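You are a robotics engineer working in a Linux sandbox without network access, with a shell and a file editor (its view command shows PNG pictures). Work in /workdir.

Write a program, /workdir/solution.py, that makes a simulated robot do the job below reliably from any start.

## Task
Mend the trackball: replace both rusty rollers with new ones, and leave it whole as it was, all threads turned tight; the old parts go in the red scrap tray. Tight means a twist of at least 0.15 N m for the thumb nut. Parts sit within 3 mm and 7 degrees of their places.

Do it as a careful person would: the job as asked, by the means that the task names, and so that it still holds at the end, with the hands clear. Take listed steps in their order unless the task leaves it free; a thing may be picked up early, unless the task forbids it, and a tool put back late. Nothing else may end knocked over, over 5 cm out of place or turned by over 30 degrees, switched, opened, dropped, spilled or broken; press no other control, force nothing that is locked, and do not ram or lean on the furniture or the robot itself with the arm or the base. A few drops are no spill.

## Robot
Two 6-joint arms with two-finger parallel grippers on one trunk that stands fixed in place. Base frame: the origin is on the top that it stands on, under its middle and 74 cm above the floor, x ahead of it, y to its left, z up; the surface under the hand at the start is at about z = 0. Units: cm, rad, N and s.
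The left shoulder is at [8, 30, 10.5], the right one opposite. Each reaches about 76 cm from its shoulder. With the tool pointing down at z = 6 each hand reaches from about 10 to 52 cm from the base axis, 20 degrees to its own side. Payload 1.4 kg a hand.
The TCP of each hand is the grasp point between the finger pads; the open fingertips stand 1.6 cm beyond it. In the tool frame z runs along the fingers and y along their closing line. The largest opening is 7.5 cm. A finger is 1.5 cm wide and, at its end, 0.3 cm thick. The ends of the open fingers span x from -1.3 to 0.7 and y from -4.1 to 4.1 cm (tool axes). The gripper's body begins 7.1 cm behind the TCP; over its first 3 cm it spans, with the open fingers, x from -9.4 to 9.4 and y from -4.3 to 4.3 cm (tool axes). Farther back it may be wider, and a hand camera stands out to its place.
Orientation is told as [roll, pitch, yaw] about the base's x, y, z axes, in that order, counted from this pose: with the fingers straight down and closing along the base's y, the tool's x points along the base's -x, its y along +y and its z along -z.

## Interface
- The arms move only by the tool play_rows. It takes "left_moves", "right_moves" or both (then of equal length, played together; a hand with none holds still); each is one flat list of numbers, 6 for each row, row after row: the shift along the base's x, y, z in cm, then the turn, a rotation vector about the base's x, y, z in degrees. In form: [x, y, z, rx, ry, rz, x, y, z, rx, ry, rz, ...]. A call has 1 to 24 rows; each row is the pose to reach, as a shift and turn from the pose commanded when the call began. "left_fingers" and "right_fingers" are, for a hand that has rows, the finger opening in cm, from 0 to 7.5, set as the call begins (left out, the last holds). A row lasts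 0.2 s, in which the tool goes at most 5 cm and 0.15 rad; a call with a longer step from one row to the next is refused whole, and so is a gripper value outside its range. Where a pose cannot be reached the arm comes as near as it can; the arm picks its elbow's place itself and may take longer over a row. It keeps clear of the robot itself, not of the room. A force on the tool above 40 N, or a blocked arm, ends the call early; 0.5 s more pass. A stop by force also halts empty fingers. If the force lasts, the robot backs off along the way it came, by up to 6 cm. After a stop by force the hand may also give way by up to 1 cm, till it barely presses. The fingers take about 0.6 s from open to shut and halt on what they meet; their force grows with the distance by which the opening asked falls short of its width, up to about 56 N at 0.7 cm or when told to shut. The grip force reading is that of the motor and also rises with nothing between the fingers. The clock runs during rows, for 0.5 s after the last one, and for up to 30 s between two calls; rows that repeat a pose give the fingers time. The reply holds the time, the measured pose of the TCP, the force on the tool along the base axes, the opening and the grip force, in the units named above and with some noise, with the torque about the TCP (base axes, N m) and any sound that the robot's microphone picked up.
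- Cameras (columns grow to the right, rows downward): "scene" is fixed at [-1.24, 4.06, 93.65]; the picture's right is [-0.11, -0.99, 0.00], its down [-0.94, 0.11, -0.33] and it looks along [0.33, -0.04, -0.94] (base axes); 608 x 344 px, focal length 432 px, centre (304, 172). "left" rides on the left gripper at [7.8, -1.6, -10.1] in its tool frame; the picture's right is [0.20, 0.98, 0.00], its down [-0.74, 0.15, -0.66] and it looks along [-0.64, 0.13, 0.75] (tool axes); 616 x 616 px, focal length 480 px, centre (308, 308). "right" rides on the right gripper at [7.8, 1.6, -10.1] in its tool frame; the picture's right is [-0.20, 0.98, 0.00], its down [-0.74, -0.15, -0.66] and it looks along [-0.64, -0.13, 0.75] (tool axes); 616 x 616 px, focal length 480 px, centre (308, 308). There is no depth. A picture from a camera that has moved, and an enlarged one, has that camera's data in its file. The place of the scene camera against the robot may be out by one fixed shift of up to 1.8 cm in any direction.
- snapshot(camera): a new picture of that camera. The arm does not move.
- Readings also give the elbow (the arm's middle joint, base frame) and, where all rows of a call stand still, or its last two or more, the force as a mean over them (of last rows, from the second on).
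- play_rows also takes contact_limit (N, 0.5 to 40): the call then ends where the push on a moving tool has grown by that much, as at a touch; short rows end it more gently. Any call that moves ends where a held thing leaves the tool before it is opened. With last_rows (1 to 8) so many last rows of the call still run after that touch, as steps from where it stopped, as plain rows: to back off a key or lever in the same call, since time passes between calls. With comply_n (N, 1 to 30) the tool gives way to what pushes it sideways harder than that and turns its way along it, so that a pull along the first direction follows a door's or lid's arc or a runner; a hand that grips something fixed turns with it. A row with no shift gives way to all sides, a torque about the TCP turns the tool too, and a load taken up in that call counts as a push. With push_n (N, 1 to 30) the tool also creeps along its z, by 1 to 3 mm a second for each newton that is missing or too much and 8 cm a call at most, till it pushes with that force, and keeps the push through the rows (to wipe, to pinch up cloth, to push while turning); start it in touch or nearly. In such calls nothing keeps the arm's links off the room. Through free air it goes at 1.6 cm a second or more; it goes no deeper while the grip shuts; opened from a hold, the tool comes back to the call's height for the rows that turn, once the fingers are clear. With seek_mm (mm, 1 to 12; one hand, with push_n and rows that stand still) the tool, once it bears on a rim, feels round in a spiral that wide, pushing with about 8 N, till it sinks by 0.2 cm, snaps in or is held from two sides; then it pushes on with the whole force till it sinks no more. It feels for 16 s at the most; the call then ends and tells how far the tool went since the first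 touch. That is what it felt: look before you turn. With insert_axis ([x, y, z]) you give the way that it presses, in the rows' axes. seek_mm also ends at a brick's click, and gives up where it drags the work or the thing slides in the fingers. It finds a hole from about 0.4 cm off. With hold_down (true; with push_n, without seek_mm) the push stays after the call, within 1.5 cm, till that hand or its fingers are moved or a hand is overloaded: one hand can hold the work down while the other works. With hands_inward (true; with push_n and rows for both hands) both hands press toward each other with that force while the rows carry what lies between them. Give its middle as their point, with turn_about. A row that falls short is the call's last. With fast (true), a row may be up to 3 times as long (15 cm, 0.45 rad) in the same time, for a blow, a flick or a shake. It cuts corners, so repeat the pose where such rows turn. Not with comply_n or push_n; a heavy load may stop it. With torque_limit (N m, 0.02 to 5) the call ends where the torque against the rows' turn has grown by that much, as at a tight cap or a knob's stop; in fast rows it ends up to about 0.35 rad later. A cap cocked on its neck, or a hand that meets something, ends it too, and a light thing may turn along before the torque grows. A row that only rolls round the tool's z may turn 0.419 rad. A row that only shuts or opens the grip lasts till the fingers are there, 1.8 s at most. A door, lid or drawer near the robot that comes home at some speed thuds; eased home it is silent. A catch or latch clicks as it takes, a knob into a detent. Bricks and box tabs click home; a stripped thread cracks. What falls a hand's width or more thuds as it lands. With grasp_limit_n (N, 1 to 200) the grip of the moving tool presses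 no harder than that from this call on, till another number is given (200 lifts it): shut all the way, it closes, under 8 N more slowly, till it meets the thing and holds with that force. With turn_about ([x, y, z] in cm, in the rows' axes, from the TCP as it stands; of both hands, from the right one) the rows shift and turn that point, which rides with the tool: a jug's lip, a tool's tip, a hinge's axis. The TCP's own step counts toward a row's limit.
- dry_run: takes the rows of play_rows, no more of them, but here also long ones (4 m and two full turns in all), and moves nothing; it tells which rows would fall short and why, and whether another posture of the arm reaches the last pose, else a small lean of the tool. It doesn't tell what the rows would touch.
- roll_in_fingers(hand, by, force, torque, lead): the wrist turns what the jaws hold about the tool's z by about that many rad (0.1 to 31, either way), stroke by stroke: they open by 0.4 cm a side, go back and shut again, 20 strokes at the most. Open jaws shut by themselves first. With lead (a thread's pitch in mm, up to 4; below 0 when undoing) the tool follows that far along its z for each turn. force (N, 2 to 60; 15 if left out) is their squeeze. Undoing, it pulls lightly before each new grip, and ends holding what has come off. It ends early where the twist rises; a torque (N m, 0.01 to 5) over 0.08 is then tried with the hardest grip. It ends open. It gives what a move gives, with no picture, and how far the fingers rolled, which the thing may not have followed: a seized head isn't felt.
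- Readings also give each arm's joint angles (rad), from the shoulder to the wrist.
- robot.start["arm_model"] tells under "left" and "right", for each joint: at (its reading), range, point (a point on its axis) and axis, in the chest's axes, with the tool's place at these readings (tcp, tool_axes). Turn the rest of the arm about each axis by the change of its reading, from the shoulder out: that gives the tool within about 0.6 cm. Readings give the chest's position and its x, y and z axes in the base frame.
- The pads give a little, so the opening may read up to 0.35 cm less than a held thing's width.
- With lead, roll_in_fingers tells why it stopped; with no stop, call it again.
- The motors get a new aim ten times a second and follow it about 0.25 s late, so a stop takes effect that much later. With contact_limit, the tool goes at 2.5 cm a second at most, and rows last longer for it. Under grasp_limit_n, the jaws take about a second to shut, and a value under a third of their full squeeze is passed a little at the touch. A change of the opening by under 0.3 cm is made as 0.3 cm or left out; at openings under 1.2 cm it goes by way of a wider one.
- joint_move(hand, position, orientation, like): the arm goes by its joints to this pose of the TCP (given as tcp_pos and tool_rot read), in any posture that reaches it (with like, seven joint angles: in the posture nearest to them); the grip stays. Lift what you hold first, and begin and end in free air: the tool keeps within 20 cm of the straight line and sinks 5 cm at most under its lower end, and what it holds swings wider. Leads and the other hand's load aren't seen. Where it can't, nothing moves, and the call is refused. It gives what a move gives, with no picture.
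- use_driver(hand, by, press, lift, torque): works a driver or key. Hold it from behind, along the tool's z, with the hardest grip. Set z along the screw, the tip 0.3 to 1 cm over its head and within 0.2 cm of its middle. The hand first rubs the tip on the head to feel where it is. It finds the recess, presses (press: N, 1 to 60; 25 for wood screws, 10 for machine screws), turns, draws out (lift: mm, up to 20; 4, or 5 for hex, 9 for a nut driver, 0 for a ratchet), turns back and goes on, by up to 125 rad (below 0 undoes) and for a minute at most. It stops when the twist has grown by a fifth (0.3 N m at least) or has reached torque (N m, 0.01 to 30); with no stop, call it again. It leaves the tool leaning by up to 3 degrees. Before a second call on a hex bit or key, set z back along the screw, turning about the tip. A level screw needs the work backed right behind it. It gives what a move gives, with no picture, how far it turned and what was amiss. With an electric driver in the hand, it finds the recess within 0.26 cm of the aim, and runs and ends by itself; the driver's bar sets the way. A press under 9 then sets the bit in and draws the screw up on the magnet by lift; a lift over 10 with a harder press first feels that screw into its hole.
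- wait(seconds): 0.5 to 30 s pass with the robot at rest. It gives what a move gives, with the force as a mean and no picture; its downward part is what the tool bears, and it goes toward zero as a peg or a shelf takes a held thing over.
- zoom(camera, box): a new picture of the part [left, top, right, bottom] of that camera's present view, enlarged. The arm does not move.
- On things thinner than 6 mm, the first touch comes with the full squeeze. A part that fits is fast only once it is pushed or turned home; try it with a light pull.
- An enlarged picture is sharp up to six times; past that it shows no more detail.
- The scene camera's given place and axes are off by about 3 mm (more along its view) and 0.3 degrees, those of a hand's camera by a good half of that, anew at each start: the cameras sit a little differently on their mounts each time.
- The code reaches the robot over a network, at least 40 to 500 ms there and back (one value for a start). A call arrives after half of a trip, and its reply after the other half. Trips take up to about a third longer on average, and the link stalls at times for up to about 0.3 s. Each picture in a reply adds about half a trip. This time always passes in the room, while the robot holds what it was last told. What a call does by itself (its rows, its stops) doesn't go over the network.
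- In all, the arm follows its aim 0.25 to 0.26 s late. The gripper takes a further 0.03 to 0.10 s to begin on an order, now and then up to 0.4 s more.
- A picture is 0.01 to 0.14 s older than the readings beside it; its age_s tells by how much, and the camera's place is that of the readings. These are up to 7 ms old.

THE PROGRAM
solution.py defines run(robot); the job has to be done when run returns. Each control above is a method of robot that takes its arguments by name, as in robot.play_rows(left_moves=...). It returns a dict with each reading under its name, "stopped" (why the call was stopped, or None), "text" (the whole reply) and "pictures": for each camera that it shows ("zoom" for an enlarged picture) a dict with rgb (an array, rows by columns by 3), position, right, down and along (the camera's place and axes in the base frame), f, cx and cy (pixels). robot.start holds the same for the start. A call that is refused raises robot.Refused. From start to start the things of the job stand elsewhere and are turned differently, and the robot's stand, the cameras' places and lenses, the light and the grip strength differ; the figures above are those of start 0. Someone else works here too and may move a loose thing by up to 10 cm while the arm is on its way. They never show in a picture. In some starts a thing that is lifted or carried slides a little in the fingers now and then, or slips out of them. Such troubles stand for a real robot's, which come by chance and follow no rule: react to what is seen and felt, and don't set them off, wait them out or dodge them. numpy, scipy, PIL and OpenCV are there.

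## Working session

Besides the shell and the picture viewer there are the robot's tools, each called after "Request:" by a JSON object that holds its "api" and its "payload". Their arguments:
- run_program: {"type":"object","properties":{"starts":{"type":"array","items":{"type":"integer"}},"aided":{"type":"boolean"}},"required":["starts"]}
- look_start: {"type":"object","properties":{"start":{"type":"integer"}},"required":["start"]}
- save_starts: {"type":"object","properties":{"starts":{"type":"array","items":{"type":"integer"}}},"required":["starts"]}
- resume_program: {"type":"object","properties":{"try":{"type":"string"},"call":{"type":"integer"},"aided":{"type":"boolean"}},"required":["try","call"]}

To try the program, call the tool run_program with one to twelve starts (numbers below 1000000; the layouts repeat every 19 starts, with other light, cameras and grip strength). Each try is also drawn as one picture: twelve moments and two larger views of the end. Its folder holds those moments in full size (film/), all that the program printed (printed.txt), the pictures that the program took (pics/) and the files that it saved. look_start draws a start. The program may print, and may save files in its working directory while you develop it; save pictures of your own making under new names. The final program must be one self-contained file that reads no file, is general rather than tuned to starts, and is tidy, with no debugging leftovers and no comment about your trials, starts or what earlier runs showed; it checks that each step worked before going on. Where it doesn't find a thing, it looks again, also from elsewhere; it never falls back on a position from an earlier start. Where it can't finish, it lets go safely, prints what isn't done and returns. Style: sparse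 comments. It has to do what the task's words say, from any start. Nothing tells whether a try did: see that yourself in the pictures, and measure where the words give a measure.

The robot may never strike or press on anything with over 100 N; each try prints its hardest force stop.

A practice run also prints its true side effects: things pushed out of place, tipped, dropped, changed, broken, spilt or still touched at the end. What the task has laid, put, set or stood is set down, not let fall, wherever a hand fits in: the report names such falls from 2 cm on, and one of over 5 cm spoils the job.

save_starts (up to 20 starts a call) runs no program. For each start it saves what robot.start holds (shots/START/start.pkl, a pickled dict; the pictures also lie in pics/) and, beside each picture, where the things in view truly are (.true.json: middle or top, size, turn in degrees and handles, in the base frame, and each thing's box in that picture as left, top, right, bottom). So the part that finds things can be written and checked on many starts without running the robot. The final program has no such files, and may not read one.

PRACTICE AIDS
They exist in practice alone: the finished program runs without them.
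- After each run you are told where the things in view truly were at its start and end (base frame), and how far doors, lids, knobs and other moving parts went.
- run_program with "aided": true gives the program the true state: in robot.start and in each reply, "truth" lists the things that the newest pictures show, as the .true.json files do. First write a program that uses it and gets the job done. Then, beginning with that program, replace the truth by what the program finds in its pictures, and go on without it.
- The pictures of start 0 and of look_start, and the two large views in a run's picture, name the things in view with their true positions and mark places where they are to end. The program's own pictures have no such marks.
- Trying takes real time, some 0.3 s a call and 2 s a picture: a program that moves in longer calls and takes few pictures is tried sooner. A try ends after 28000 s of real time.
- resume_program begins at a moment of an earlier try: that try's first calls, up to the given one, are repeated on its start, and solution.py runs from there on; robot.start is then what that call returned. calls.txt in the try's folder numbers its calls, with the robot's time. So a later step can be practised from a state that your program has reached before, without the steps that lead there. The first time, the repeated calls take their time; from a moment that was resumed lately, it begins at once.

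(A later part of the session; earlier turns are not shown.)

View /workdir/v/a.png

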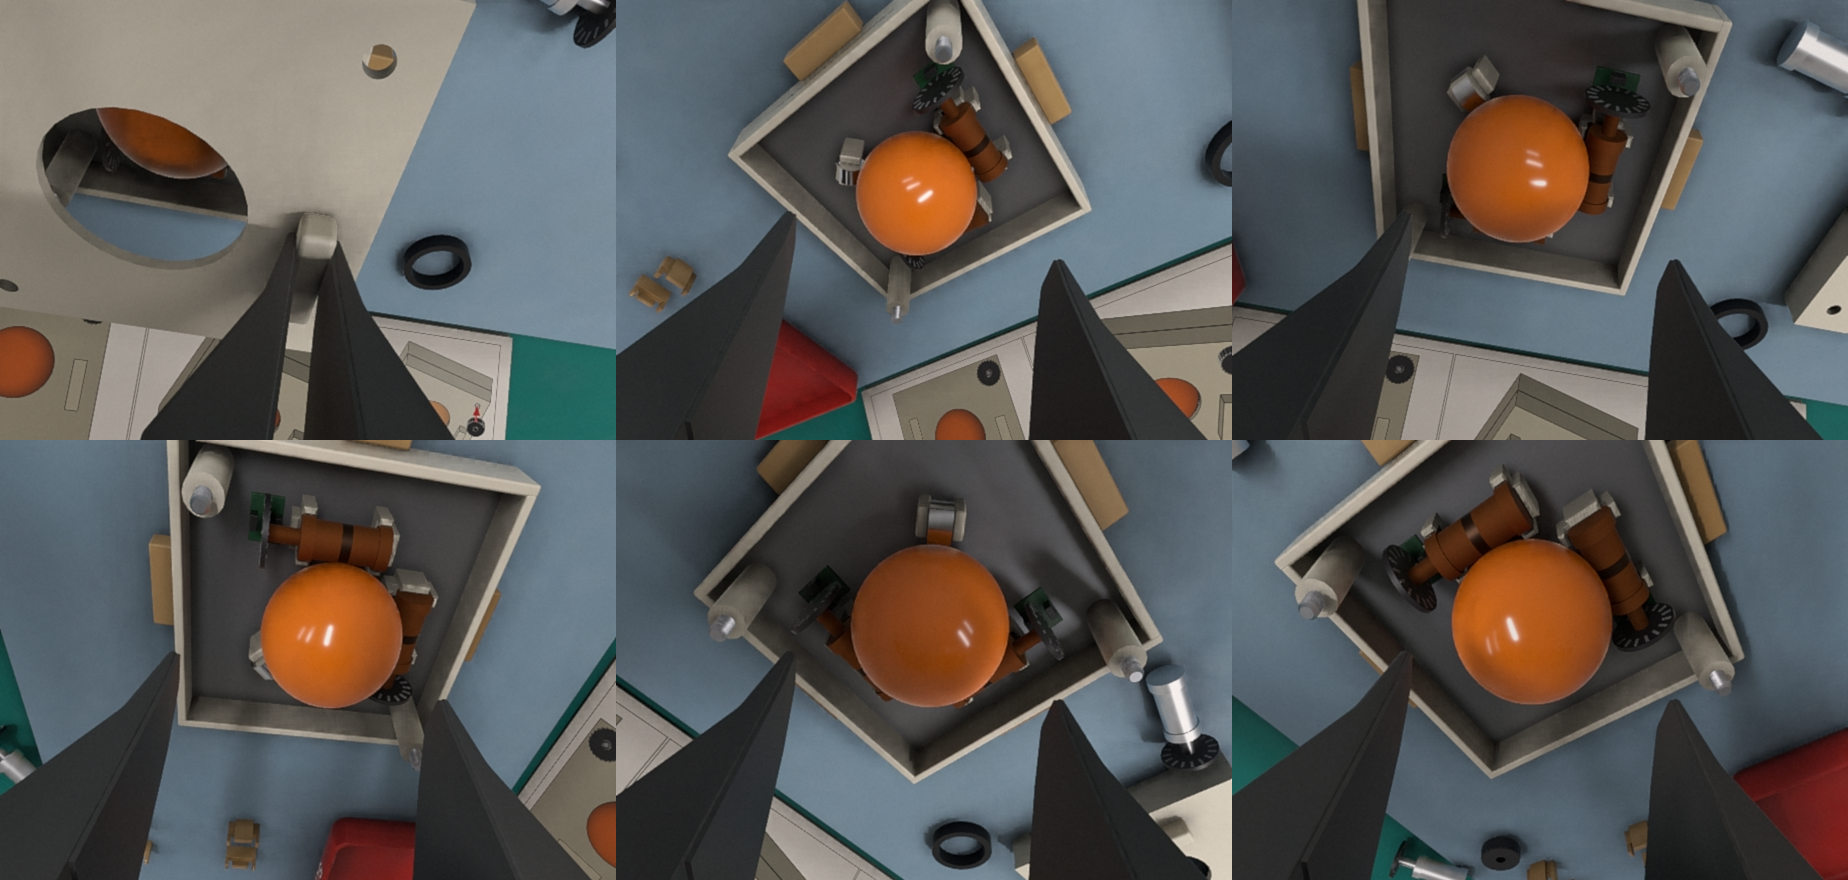

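```bash
cd /workdir && ls -la . src runs && cat build.sh && wc -l src/*.py *.py
```

```text
.:
total 132
drwxr-xr-x  9 agent agent  4096 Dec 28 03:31 .
drwxr-xr-x 22 root  root   4096 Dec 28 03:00 ..
drwxr-xr-x  2 agent agent  4096 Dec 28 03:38 __pycache__
-rwxr-xr-x  1 agent agent    47 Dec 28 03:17 build.sh
-rw-r--r--  1 agent agent  1788 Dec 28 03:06 dev0.py
-rw-r--r--  1 agent agent  4488 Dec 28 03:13 dv.py
-rw-r--r--  1 agent agent  1586 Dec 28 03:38 exp.py
-rw-r--r--  1 agent agent  2172 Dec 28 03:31 harness.py
-rw-r--r--  1 agent agent 27251 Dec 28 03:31 job.py
-rw-r--r--  1 agent agent  2080 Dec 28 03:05 kin.py
-rw-r--r--  1 agent agent   628 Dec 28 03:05 mont.py
drwxr-xr-x  2 agent agent  4096 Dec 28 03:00 pics
drwxr-xr-x 10 agent agent  4096 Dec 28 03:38 runs
drwxr-xr-x 21 agent agent  4096 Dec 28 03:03 shots
-rw-r--r--  1 agent agent  1552 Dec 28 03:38 solution.py
drwxr-xr-x  2 agent agent  4096 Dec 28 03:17 src
drwxr-xr-x  3 agent agent  4096 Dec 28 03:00 start0
-rw-r--r--  1 agent agent  1072 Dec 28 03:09 t1.py
-rw-r--r--  1 agent agent  1190 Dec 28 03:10 t2.py
-rw-r--r--  1 agent agent  1036 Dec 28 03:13 t3.py
-rw-r--r--  1 agent agent  1410 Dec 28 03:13 t4.py
-rw-r--r--  1 agent agent  1683 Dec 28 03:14 t4b.py
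-rw-r--r--  1 agent agent   837 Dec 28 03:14 t4c.py
-rw-r--r--  1 agent agent  1281 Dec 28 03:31 t5.py
drwxr-xr-x  2 agent agent  4096 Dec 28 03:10 v
-rw-r--r--  1 agent agent  1317 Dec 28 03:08 vis0.py

runs:
total 40
drwxr-xr-x 10 agent agent 4096 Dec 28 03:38 .
drwxr-xr-x  9 agent agent 4096 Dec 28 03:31 ..
drwxr-xr-x  4 agent agent 4096 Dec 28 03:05 002_start11
drwxr-xr-x  4 agent agent 4096 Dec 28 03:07 003_start11
drwxr-xr-x  4 agent agent 4096 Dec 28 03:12 004_start11
drwxr-xr-x  4 agent agent 4096 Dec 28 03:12 004_start3
drwxr-xr-x  4 agent agent 4096 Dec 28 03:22 005_start11
drwxr-xr-x  4 agent agent 4096 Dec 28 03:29 006_start11
drwxr-xr-x  4 agent agent 4096 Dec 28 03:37 007_start11
drwxr-xr-x  4 agent agent 4096 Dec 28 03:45 008_start11

src:
total 44
drwxr-xr-x 2 agent agent  4096 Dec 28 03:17 .
drwxr-xr-x 9 agent agent  4096 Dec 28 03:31 ..
-rw-r--r-- 1 agent agent  5148 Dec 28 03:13 a_geom.py
-rw-r--r-- 1 agent agent  1366 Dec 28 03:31 b_models.py
-rw-r--r-- 1 agent agent  8791 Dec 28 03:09 c_view.py
-rw-r--r-- 1 agent agent 11946 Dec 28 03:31 d_arm.py
#!/bin/bash
cd /workdir; cat src/*.py > job.py
  155 src/a_geom.py
   32 src/b_models.py
  177 src/c_view.py
  263 src/d_arm.py
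   33 dev0.py
   68 dv.py
   31 exp.py
   40 harness.py
  627 job.py
   45 kin.py
   14 mont.py
   24 solution.py
   21 t1.py
   23 t2.py
   20 t3.py
   26 t4.py
   26 t4b.py
    9 t4c.py
   20 t5.py
   29 vis0.py
 1683 total
```

```bash
cd /workdir && cat src/a_geom.py src/b_models.py src/c_view.py
```

```text
import cv2
import numpy as np
from scipy.optimize import least_squares
from scipy.spatial.transform import Rotation

inv, norm, rad = np.linalg.inv, np.linalg.norm, np.radians
X, Y, Z = np.eye(3)
DOWN = np.diag([-1.0, 1.0, -1.0])
HANDS = ("left", "right")


class Failed(Exception):
    pass


# ---------------------------------------------------------------- geometry

def turn(w):
    return cv2.Rodrigues(np.asarray(w, float))[0]


def rotvec(R):
    return Rotation.from_matrix(R[:3, :3]).as_rotvec()


def frame(p=(0, 0, 0), R=np.eye(3)):
    M = np.eye(4)
    M[:3, :3], M[:3, 3] = R, p
    return M


def flat(x, y, z=0.0, yaw=0.0):
    return frame((x, y, z), turn(Z * yaw))


def apply(M, P):
    return np.asarray(P, float) @ M[:3, :3].T + M[:3, 3]


def nudge(M, d):
    """M shifted by d[:3] and turned by d[3:] about its own origin, in the outer axes."""
    return frame(M[:3, 3] + d[:3], turn(d[3:]) @ M[:3, :3])


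def gap(A, B):
    return np.r_[A[:3, 3] - B[:3, 3], rotvec(A[:3, :3] @ B[:3, :3].T)]


def unit(v):
    return v / (norm(v, axis=-1, keepdims=True) + 1e-12)


def heading(v):
    return np.arctan2(v[1], v[0])


def wrap(a, period=2 * np.pi):
    return (a + period / 2) % period - period / 2


# ---------------------------------------------------------------- shapes

def segment(a, b, step):
    a, b = np.asarray(a, float), np.asarray(b, float)
    n = max(2, int(norm(b - a) / step))
    return np.c_[a + np.outer((np.arange(n) + 0.5) / n, b - a), np.tile(unit(b - a), (n, 1))]


def circle(centre, radius, axis, step):
    u = unit(np.cross(axis, np.eye(3)[np.argmin(np.abs(axis))]))
    v = np.cross(axis, u)
    a = np.linspace(0, 2 * np.pi, max(16, int(2 * np.pi * radius / step)), endpoint=False)[:, None]
    return np.c_[centre + radius * (np.cos(a) * u + np.sin(a) * v), np.cos(a) * v - np.sin(a) * u]


def outline(corners, step):
    return np.vstack([segment(a, b, step) for a, b in zip(corners, np.roll(corners, 1, 0))])


def square(half, z, step):
    return outline([(half, half, z), (-half, half, z), (-half, -half, z), (half, -half, z)], step)


class Solid:
    """A box, cylinder or sphere along the axes: `curved` lists the axes across which it is round."""

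    def __init__(self, centre, half, curved=(), step=None):
        self.centre, self.half = np.array(centre, float), np.array(half, float)
        self.curved, self.step = list(curved), step
        self.straight = [k for k in range(3) if k not in curved]

    def edges(self, eye):
        c, h, step = self.centre, self.half, self.step
        if not self.curved:
            out = []
            for k in range(3):
                along, u, v = np.roll(np.diag(h), -k, 0)
                out += [segment(c + i * u + j * v - along, c + i * u + j * v + along, step)
                        for i in (-1, 1) for j in (-1, 1)]
            return out
        r = h[self.curved[0]]
        to_eye = eye - c
        to_eye[self.straight] = 0
        s = min(r / norm(to_eye), 1.0)
        middle, reach = c + unit(to_eye) * r * s, r * np.sqrt(1 - s * s)
        if not self.straight:
            return [circle(middle, reach, unit(to_eye), step)]
        axis = np.eye(3)[self.straight[0]]
        end, side = axis * h, np.cross(axis, unit(to_eye)) * reach
        return ([circle(c + i * end, r, axis, step) for i in (-1, 1)]
                + [segment(middle + i * side - end, middle + i * side + end, step) for i in (-1, 1)])

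    def hides(self, eye, P):
        half = self.half - 0.012
        o, d = (eye - self.centre) / half, (P - eye) / half
        first, last = np.zeros(len(P)), np.ones(len(P))
        for k in self.straight:
            t = (np.array([[-1], [1]]) - o[k]) / np.where(d[:, k] == 0, 1e-12, d[:, k])
            first, last = np.maximum(first, t.min(0)), np.minimum(last, t.max(0))
        if self.curved:
            o, d = o[self.curved], d[:, self.curved]
            a, b = (d * d).sum(1) + 1e-12, d @ o
            root = np.sqrt(np.maximum(b * b - a * (o @ o - 1), 0))
            first, last = np.maximum(first, (-b - root) / a), np.minimum(last, (-b + root) / a)
        return first < last


def box(x, y, z, step=None):
    span = np.array([x, y, z], float)
    return Solid(span.mean(1), np.abs(span[:, 1] - span[:, 0]) / 2, (), step)


def peg(x, y, z, radius, step=None):
    return Solid((x, y, np.mean(z)), (radius, radius, (z[1] - z[0]) / 2), (0, 1), step)


def rod(x, radius, step=None):
    return Solid((np.mean(x), 0, 0), ((x[1] - x[0]) / 2, radius, radius), (1, 2), step)


class Shape:
    """Solids (those with a step show their edges) and further edges, as points with tangents."""

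    def __init__(self, solids, lines=()):
        self.solids, self.lines = list(solids), list(lines)

    def __add__(self, other):
        return Shape(self.solids + other.solids, self.lines + other.lines)

    def hides(self, eye, P):
        return np.any([np.zeros(len(P), bool)] + [s.hides(eye, P) for s in self.solids], axis=0)

    def edges(self, eye):
        E = np.vstack(self.lines + [e for s in self.solids if s.step for e in s.edges(eye)])
        return E[~self.hides(eye, E[:, :3])]


# ---------------------------------------------------------------- the parts, in the trackball's frame

BOARD_Z, RIM_Z, LID_Z = 1.4, 4.0, 6.3
HALF = 6.4
STUDS = np.array([(-5.0, 5.0), (5.0, -5.0)])
NUT_R, NUT_H = 1.235, 1.18
BALL_R, BALL_Z = 2.85, 4.92

NUT = Shape([peg(0, 0, (0, NUT_H), NUT_R, 0.15)])
BALL = Shape([Solid((0, 0, 0), [BALL_R] * 3, (0, 1, 2), 0.25)])


def closed_case(nuts=(0, 1)):
    return Shape([box((-HALF, HALF), (-HALF, HALF), (BOARD_Z, LID_Z), 0.35),
                  Solid((0, 0, BALL_Z), [BALL_R] * 3, (0, 1, 2))]
                 + [peg(*STUDS[k], (LID_Z, LID_Z + NUT_H), NUT_R, 0.25) for k in nuts],
                 [circle((0, 0, LID_Z), 2.75, Z, 0.3)])


def finger_points(width, side):
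    """Corners of one finger: along its outer edge on the camera's side, then along its pad's far edge."""
    P = np.array([(0.66, 0.267, 1.38), (0.685, 0.708, -1.21), (0.675, 1.644, -3.42),
                  (-0.89, -0.039, 1.18), (-4.36, 0.134, -2.92), (0.5, -0.039, 1.48), (-0.65, -0.039, 1.48),
                  (0.664, 0.02, 1.48), (0.664, 0.15, 1.48)])
    return (P + (0, width / 2, 0)) * (1, side, 1)


def fingers(width):
    return Shape([], [segment(P[a], P[b], step) for P in (finger_points(width, s) for s in (-1, 1))
                      for a, b, step in ((0, 1, 0.2), (1, 2, 0.2), (3, 4, 0.2), (5, 6, 0.18), (7, 8, 0.04))])


# ---------------------------------------------------------------- fitting shapes to pictures

def sample(image, uv):
    uv = np.asarray(uv, np.float32)
    return cv2.remap(image, uv[..., 0], uv[..., 1], cv2.INTER_LINEAR, borderMode=cv2.BORDER_REPLICATE)


class View:
    """A picture, its camera's pose, and the part of it that the fingers leave free."""

    def __init__(self, picture):
        self.rgb, self.f = picture["rgb"], picture["f"]
        self.middle = np.array([picture["cx"], picture["cy"]]) - 0.5
        u, _, v = np.linalg.svd(np.c_[picture["right"], picture["down"], picture["along"]])
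        self.pose = frame(picture["position"], u @ v)
        self.size = np.array(self.rgb.shape[1::-1])
        self.free = np.ones(self.rgb.shape[:2], np.uint8)
        self.screens, self.maps = [], {}
        self.tone = cv2.GaussianBlur(np.sqrt(self.rgb.astype(np.float32) + 6), (0, 0), 0.9)

    def pixels(self, Q):
        return Q[..., :2] / np.maximum(Q[..., 2:], 0.5) * self.f + self.middle

    def project(self, P):
        return self.pixels(apply(inv(self.pose), P))

    def on_plane(self, uv, z):
        uv = np.asarray(uv, float)
        ray = np.concatenate([(uv - self.middle) / self.f, np.ones_like(uv[..., :1])], -1) @ self.pose[:3, :3].T
        return self.pose[:3, 3] + ray * ((z - self.pose[2, 3]) / np.minimum(ray[..., 2:], -1e-3))

    def shows(self, uv, margin=3):
        inside = np.all((uv >= margin) & (uv < self.size - 1 - margin), -1)
        i = np.clip(np.rint(uv), 0, self.size - 1).astype(int)
        return inside & (self.free[i[..., 1], i[..., 0]] > 0)

    def edges(self, shape, M, clip=True):
        """The shape's edge points that can be seen when it stands at M, in its own frame."""
        E = shape.edges(apply(inv(M), self.pose[:3, 3]))
        P = apply(M, E[:, :3])
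        keep = self.shows(self.project(P)) if clip else np.ones(len(E), bool)
        for other, N in self.screens:
            if other is not shape:
                keep &= ~other.hides(apply(inv(N), self.pose[:3, 3]), apply(inv(N), P))
        return E[keep]

    def normals(self, E, M):
        uv = self.project(apply(M, E[:, :3]))
        t = unit(self.project(apply(M, E[:, :3] + 0.01 * E[:, 3:6])) - uv)
        return uv, t[:, ::-1] * (1, -1)

    def edge_maps(self, spread):
        """Edge strength from 0 to 1 for each of 12 directions, spread over so many pixels."""
        if not self.maps:
            gx, gy = (cv2.Sobel(self.tone, cv2.CV_32F, *k, scale=1 / 8) for k in ((1, 0), (0, 1)))
            xx, xy, yy = (gx * gx).sum(2), (gx * gy).sum(2), (gy * gy).sum(2)
            self.maps[0] = []
            for a in np.arange(12) * np.pi / 12:
                c, s = np.float32(np.cos(a)), np.float32(np.sin(a))
                across = np.maximum(c * c * xx + 2 * c * s * xy + s * s * yy, 0)
                e = np.maximum(np.sqrt(across) - 2 * np.sqrt(np.maximum(xx + yy - across, 0)) - 0.04, 0)
                self.maps[0].append(e / (e + 0.2) * self.free)
        if spread not in self.maps:
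            disc = cv2.getStructuringElement(cv2.MORPH_RECT, (2 * (spread // 2) + 1,) * 2)
            self.maps[spread] = np.array([cv2.blur(cv2.dilate(m, disc), disc.shape) for m in self.maps[0]])
        return self.maps[spread]

    def scores(self, E, poses, spread):
        """How well the edge points E lie on the picture's edges, for each of many poses."""
        C = inv(self.pose) @ poses
        Q = E[:, :3] @ C[:, :3, :3].transpose(0, 2, 1) + C[:, None, :3, 3]
        uv = self.pixels(Q)
        t = self.pixels(Q + 0.01 * E[:, 3:6] @ C[:, :3, :3].transpose(0, 2, 1)) - uv
        way = np.rint(np.arctan2(-t[..., 0], t[..., 1]) * 12 / np.pi).astype(int) % 12
        i = np.clip(np.rint(uv), 0, self.size - 1).astype(int)
        return np.where(self.shows(uv), self.edge_maps(spread)[way, i[..., 1], i[..., 0]], 0.15).mean(1)

    def offsets(self, uv, n, reach):
        """For each point, how far along n the best edge lies, and its strength from 0 to 1."""
        d = np.arange(-reach - 1, reach + 1.01, 0.5)
        line = uv[:, None] + n[:, None] * d[:, None]
        t = (n[:, ::-1] * (1, -1))[:, None]
        colour = sum(sample(self.tone, line + k * t) for k in (-1.5, 0, 1.5)) / 3
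        g = norm(colour[:, 2:] - colour[:, :-2], axis=2)
        mid, d = g[:, 1:-1], d[2:-2]
        peak = (mid >= g[:, :-2]) & (mid > g[:, 2:])
        strength = np.maximum(mid - 0.05, 0) / (mid + 0.15) * peak
        k = np.argmax(strength * np.exp(-0.5 * (d / (0.7 * reach)) ** 2), 1)
        rows = np.arange(len(uv))
        a, b, c = g[rows, k], g[rows, k + 1], g[rows, k + 2]
        return d[k] + 0.25 * np.clip((a - c) / np.minimum(a - 2 * b + c, -1e-6), -1, 1), strength[rows, k]


class Fit:
    """A shape's pose near a guess. The columns of `slack` are its likely errors: shifts and turns."""

    def __init__(self, views, shape, guess, slack):
        self.views, self.shape, self.guess = views, shape, guess
        self.slack = np.diag(slack) if np.ndim(slack) == 1 else slack
        self.u = np.zeros(self.slack.shape[1])

    @property
    def pose(self):
        return nudge(self.guess, self.slack @ self.u)

    def poses(self, U):
        D = U @ self.slack.T
        out = np.tile(self.guess, (len(U), 1, 1))
        out[:, :3, :3] = Rotation.from_rotvec(D[:, 3:]).as_matrix() @ self.guess[:3, :3]
        out[:, :3, 3] += D[:, :3]
        return out

    def rows(self, view, E):
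        """Pixels and normals of the edge points, and how they move along these with each column."""
        uv, n = view.normals(E, self.pose)
        moved = self.poses(self.u + 1e-3 * np.eye(len(self.u)))
        return uv, n, np.array([((view.project(apply(M, E[:, :3])) - uv) * n).sum(1) for M in moved]).T * 1e3

    def search(self, tries=4):
        """Annealed random search, then a fine fit from several of its best ends."""
        rng, count, size = np.random.default_rng(0), 1500, len(self.u)
        edges = [view.edges(self.shape, self.guess) for view in self.views]
        edges = [(v, E[::len(E) // 150 + 1]) for v, E in zip(self.views, edges) if len(E) > 8]
        if not edges:
            return self.refine()
        J = np.vstack([self.rows(v, E)[2] for v, E in edges])
        H = J.T @ J / len(J)
        U = rng.standard_normal((2 * count, size))
        U[0] = 0
        for spread in [s for s in (24, 16, 12, 8, 6) if s < 1.2 * np.sqrt(np.trace(H))] + [4, 2]:
            step = np.linalg.cholesky(inv(H * size / (0.6 * spread) ** 2 + 4 * np.eye(size)))
            for _ in range(2):
                score = np.mean([v.scores(E, self.poses(U), spread) for v, E in edges], 0) - 0.003 * (U * U).sum(1)
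                best = self.distinct(U[np.argsort(-score)[:300]], H, 0.4 * spread, 40)
                U = np.vstack([best, np.repeat(best, count // len(best), 0)])
                U[len(best):] += rng.standard_normal((len(U) - len(best), size)) @ step.T
        ends = []
        for self.u in list(self.distinct(best, H, 3.0, tries)) + [np.zeros(size)]:
            self.refine((4, 3, 2))
            ends.append((self.quality - 0.003 * self.u @ self.u, self.u))
        self.u = max(ends, key=lambda e: e[0])[1]
        return self.refine((2, 2))

    @staticmethod
    def distinct(U, H, apart, count):
        kept = []
        while len(U) and len(kept) < count:
            kept.append(U[0])
            U = U[np.einsum("ij,jk,ik->i", U - U[0], H, U - U[0]) > apart ** 2]
        return np.array(kept)

    def refine(self, reaches=(8, 6, 4, 3, 2, 2)):
        self.quality, self.count, self.covariance = 0.0, 0, self.slack @ self.slack.T
        for reach in reaches:
            J, d, w = [], [], []
            for view in self.views:
                E = view.edges(self.shape, self.pose)
                if len(E):
                    uv, n, moves = self.rows(view, E)
                    offset, strength = view.offsets(uv, n, reach)
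                    J.append(moves), d.append(offset), w.append(strength)
            if sum(map(len, d)) < 10:
                self.quality = 0.0
                break
            J, d, w = np.vstack(J), np.concatenate(d), np.concatenate(w)
            du = np.zeros(len(self.u))
            for width in (reach, 0.6 * reach, 0.4 * reach, 0.4 * reach):
                # neighbouring points err together, so each counts for little
                k = 0.2 * w / (1 + ((d - J @ du) / width) ** 2) ** 2
                A = J.T @ (J * k[:, None]) + np.eye(len(du))
                du = np.linalg.solve(A, J.T @ (k * d) - self.u)
            self.u = self.u + du
            self.quality, self.count = np.mean(w * np.exp(-0.5 * ((d - J @ du) / 1.2) ** 2)), len(d)
            self.covariance = self.slack @ inv(A) @ self.slack.T
        return self
```

```bash
cd /workdir && cat src/d_arm.py
```

```text
# ---------------------------------------------------------------- arms

JOINTS = [0, 1, 3, 4, 5, 6]
FRICTION = np.array([4.0, 10.0, 6.0, 4.5, 5.0, 4.5]) * 1e-3
PLAY = np.array([2.0, 4.0, 3.0, 3.0, 3.0, 3.0]) * 1e-3


def read_tool(reply, hand):
    return frame(reply[hand + "_tcp_pos"], Rotation.from_euler("xyz", reply[hand + "_tool_rot"]).as_matrix() @ DOWN)


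def lever(r):
    """Turns a shift and turn about one point into those about a point r from it."""
    A = np.eye(6)
    A[:3, 3:] = np.cross(np.eye(3), r).T
    return A


def root(covariance):
    value, axes = np.linalg.eigh(covariance)
    return axes * np.sqrt(np.maximum(value, 1e-12))


def pointing(yaw, lean=0.0, towards=0.0):
    """Fingers down with the camera facing along yaw, then their tips leant towards a heading."""
    return turn(lean * np.array([np.sin(towards), -np.cos(towards), 0])) @ turn(Z * yaw) @ DOWN


class Arm:
    """One arm, commanded in the trackball's frame. A filter learns from pictures how its readings err."""

    def __init__(self, robot, hand):
        self.robot, self.hand, self.reply = robot, hand, robot.start
        model, chest = robot.start["arm_model"][hand], robot.start
        body = frame(chest["chest position"], np.array(chest["chest axes"]).T)
        self.zero, self.range = np.array(model["at"])[JOINTS], np.array(model["range"])[JOINTS]
        self.points = apply(body, model["point"])[JOINTS]
        self.axes = unit(np.array(model["axis"])[JOINTS] @ body[:3, :3].T)
        self.home = body @ frame(model["tcp"], Rotation.from_matrix(np.array(model["tool_axes"]).T).as_matrix())
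        self.q = self.invert(read_tool(robot.start, hand), self.zero, self.read)
        self.aim, self.way = self.q.copy(), np.zeros(6)
        self.lag = np.array([-FRICTION, FRICTION])
        self.stated_mount = inv(read_tool(robot.start, hand)) @ View(robot.start["pictures"][hand]).pose
        self.mount, self.base = self.stated_mount, np.eye(4)
        # errors: lasting joint offsets, passing ones, the stand's place, the camera's mount
        self.error = np.zeros(24)
        self.doubt = np.diag(np.r_[0.025, 0.025, 0.03, 0.04, 0.05, 0.05, PLAY,
                                   1.0, 1.0, 0.2, 0.003, 0.003, 0.01, [0.06] * 3, [0.003] * 3] ** 2)

    @property
    def width(self):
        return self.reply[self.hand + "_width"]

    @property
    def shoulder(self):
        return apply(nudge(self.base, self.error[12:18]), self.points[0])

    def read(self, q):
        """The tool's pose as the motors tell it, and its Jacobian."""
        M, axes, points = np.eye(4), [], []
        for axis, point, angle in zip(self.axes, self.points, q - self.zero):
            axes.append(M[:3, :3] @ axis), points.append(apply(M, point))
            R = turn(axis * angle)
            M = M @ frame(point - R @ point, R)
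        M = M @ self.home
        return M, np.vstack([np.cross(axes, M[:3, 3] - points).T, np.transpose(axes)])

    def true(self, q):
        M, J = self.read(q + self.error[:6] + self.error[6:12])
        B = nudge(self.base, self.error[12:18])
        return B @ M, np.vstack([B[:3, :3] @ J[:3], B[:3, :3] @ J[3:]])

    @property
    def tool(self):
        return self.true(self.q)[0]

    @property
    def lens(self):
        return nudge(self.mount, self.error[18:])

    @staticmethod
    def invert(goal, q, model):
        weight = np.array([1, 1, 1, 20, 20, 20])
        for _ in range(30):
            M, J = model(q)
            e, J = gap(goal, M) * weight, J * weight[:, None]
            if norm(e) < 2e-3:
                return q
            step = np.linalg.solve(J.T @ J + 0.3 * np.eye(6), J.T @ e)
            q = q + step * min(1, 0.4 / np.abs(step).max())
        return None

    def solve(self, goal, margin=0.025):
        """Joint angles that bring the tool to the goal, or None."""
        B = inv(nudge(self.base, self.error[12:18])) @ goal
        out = heading(B[:3, 3] - self.points[0])
        q = self.zero.copy()
        q[0] += out * self.axes[0, 2]
        q[5] += wrap(heading(B[:3, 1]) - np.pi / 2 - out) * self.axes[5, 2]
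        q = self.invert(goal, q, self.true)
        if q is not None and np.all((q > self.range[:, 0] + margin) & (q < self.range[:, 1] - margin)):
            return q

    def outward(self, point):
        return heading(np.asarray(point[:2]) - self.shoulder[:2])

    def upright(self, point, yaw, least=0, most=40, margin=0.04):
        """The tool's pose at a point, leant outward no more than the wrist needs, or None."""
        for lean in range(least, most + 1, 2):
            M = frame(point, pointing(yaw, rad(lean), self.outward(point)))
            if self.solve(M, margin) is not None:
                return M

    def note(self, reply):
        self.reply = reply
        self.moved_to(self.invert(read_tool(reply, self.hand), self.aim, self.read))
        return reply

    def moved_to(self, q):
        keep = np.ones(24)
        keep[6:12] = np.exp(-norm((q - self.q) * (1, 1, 1, 1, 1, 0.3)) / 0.25)
        self.error *= keep
        self.doubt *= np.outer(keep, keep)
        self.doubt[6:12, 6:12] += np.diag(PLAY ** 2 * (1 - keep[6:12] ** 2))
        self.q = q

    def send(self, aims, opening=None, **options):
        """Plays joint aims as rows, split where a step is too long."""
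        poses, last, stride = [], self.aim, 3 if options.get("fast") else 1
        for aim in aims:
            d = gap(self.read(aim)[0], self.read(last)[0])
            n = int(max(norm(d[:3]) / 4.8, norm(d[3:]) / 0.147) / stride) + 1
            poses += [last + (aim - last) * (k + 1) / n for k in range(n)]
            last = aim
        if opening is not None:
            options[self.hand + "_fingers"] = float(np.clip(opening, 0, 7.5))
        for k in range(0, len(poses), 24):
            origin = self.read(self.aim)[0]
            rows = np.array([gap(self.read(q)[0], origin) for q in poses[k:k + 24]])
            rows[:, 3:] = np.degrees(rows[:, 3:])
            reply = self.robot.play_rows(**{self.hand + "_moves": rows.ravel().tolist()}, **options)
            self.aim = poses[k:k + 24][-1]
            self.note(reply)
            if reply["stopped"] or "out of reach" in reply["text"]:
                self.aim = self.q.copy()
                return False
        return True

    def follow(self, path, learn=True, **options):
        """Leads the joints along a path, with each aim ahead by what friction takes."""
        steps = np.diff([self.q] + list(path), axis=0)
        aims, way = [], np.zeros(6)
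        for q, step in zip(path, steps):
            way = np.where(np.abs(step) > 3e-4, np.sign(step), way)
            aims.append(q + np.where(way > 0, self.lag[1], np.where(way < 0, self.lag[0], self.lag.mean(0))))
        done = self.send(aims, **options)
        if done and learn:
            for j in np.flatnonzero(np.abs(steps.sum(0)) > 0.015):
                side = int(way[j] > 0)
                self.lag[side, j] += 0.3 * np.clip(self.aim[j] - self.q[j] - self.lag[side, j], -0.006, 0.006)
        self.way = np.where(way != 0, way, self.way)
        return done

    def line(self, goal, step=2.0):
        start = self.tool
        d = gap(goal, start)
        n = int(max(norm(d[:3]) / step, norm(d[3:]) / 0.13)) + 1
        path = [self.q]
        for k in range(n):
            path.append(self.invert(nudge(start, d * (k + 1) / n), path[-1], self.true))
            if path[-1] is None:
                raise Failed("a place is out of the arm's reach")
        return [np.clip(q, self.range[:, 0] + 0.012, self.range[:, 1] - 0.012) for q in path[1:]]

    def slide(self, goal, step=2.0, **options):
        return self.follow(self.line(goal, step), **options)

    def swing(self, goal, step=3.5, **options):
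        q = self.solve(goal, 0.012)
        if q is None:
            raise Failed("a place is out of the arm's reach")
        d = gap(goal, self.tool)
        n = int(max(norm(d[:3]) / step, np.abs(q - self.q).max() / 0.12)) + 1
        return self.follow([self.q + (q - self.q) * (k + 1) / n for k in range(n)], **options)

    def settle(self, goal, within=0.04, tries=5):
        """Trims the tool's place, mostly with the wrist, whose friction leaves the finest steps."""
        push = np.zeros(6)
        for _ in range(tries):
            M, J = self.true(self.q)
            e = gap(goal, M)
            if norm(e[:3] * (1, 1, 0.3)) < within and norm(e[3:]) < 0.02:
                break
            weight = np.array([1, 1, 0.3, 2, 2, 2])
            free = np.ones(6, bool)
            for _ in range(2):
                step = np.zeros(6)
                step[free] = np.linalg.lstsq(J[:, free] * weight[:, None], e * weight, rcond=None)[0]
                free &= np.abs(step) > (0.003, 0.005, 0.004, 0, 0, 0.005)
            way = np.sign(step) * (np.abs(step) > 8e-4)
            push = np.where(way == np.sign(push), push + 0.7 * step, 1e-6 * way)
            aim = self.q + step + push + np.where(way > 0, self.lag[1], np.where(way < 0, self.lag[0], self.lag.mean(0)))
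            self.send([np.clip(aim, self.range[:, 0] + 0.004, self.range[:, 1] - 0.004)])
        return gap(goal, self.tool)

    def grip(self, opening, force=200):
        self.send([self.aim] * 2, opening, grasp_limit_n=force)
        return self.width

    def look(self):
        view = View(self.robot.snapshot(camera=self.hand)["pictures"][self.hand])
        self.moved_to(self.invert(view.pose @ inv(self.stated_mount), self.q, self.read))
        view.pose = self.lens
        view.free[int(0.78 * view.size[1]):] = 0
        for side in (-1, 1):
            P = finger_points(self.width, side)
            heel = np.array([(0.7, 2.3, -5), (0.7, 0, -5), (-5.5, 0, -5), (0.7, 2.3, -7), (0.7, 0, -7), (-5.5, 0, -7)])
            heel = (heel + (0, self.width / 2, 0)) * (1, side, 1)
            for part in (P[[0, 1, 3, 4, 5, 6, 7, 8]], np.vstack([P[[1, 2, 4, 7]], heel])):
                hull = cv2.convexHull(np.rint(view.project(part)).astype(np.int32))
                cv2.fillConvexPoly(view.free, hull, 0)
                cv2.polylines(view.free, [hull], True, 0, 7)
        view.pose = self.tool @ self.lens
        return view

    def find_mount(self, picture):
        """Measures where the camera sits, from the open fingers in its picture."""
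        view = View(picture)
        view.pose = self.stated_mount
        fit = Fit([view], fingers(self.width), np.eye(4), np.r_[[0.2] * 3, [0.002] * 3]).search()
        self.mount = inv(fit.pose) @ self.stated_mount
        return fit.quality

    def sensitivity(self):
        """How the scene seems to shift and turn about its origin with each of the errors."""
        M, J = self.true(self.q)
        eye = (M @ self.lens)[:3, 3]
        J = lever(-M[:3, 3]) @ J
        return -np.c_[J, J, lever(-self.base[:3, 3]), lever(-eye) @ np.kron(np.eye(2), M[:3, :3])]

    def sight(self, view, shape, least=0.3):
        """Fits a fixed shape in the view and corrects the arm and the view by it. None if it isn't seen."""
        H = self.sensitivity()
        expected = H @ self.doubt @ H.T
        loose = expected + np.diag(np.r_[[0.05] * 3, [0.002] * 3] ** 2)
        fit = Fit([view], shape, np.eye(4), root(loose))
        if norm(loose[:3, :3]) < 0.3 ** 2:
            fit.refine()
        if fit.__dict__.get("quality", 0) < least + 0.15:
            fit = Fit([view], shape, np.eye(4), root(2 * loose)).search()
        if fit.quality < least or fit.count < 40:
            return None
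        prior = inv(fit.slack @ fit.slack.T)
        learnt = inv(fit.covariance) - prior
        noise = inv(learnt + 1e-3 * prior)
        seen = noise @ inv(fit.covariance) @ gap(fit.pose, np.eye(4))
        gain = self.doubt @ H.T @ inv(expected + noise)
        self.error += gain @ seen
        self.doubt = (np.eye(24) - gain @ H) @ self.doubt
        view.pose = self.tool @ self.lens
        return fit
```

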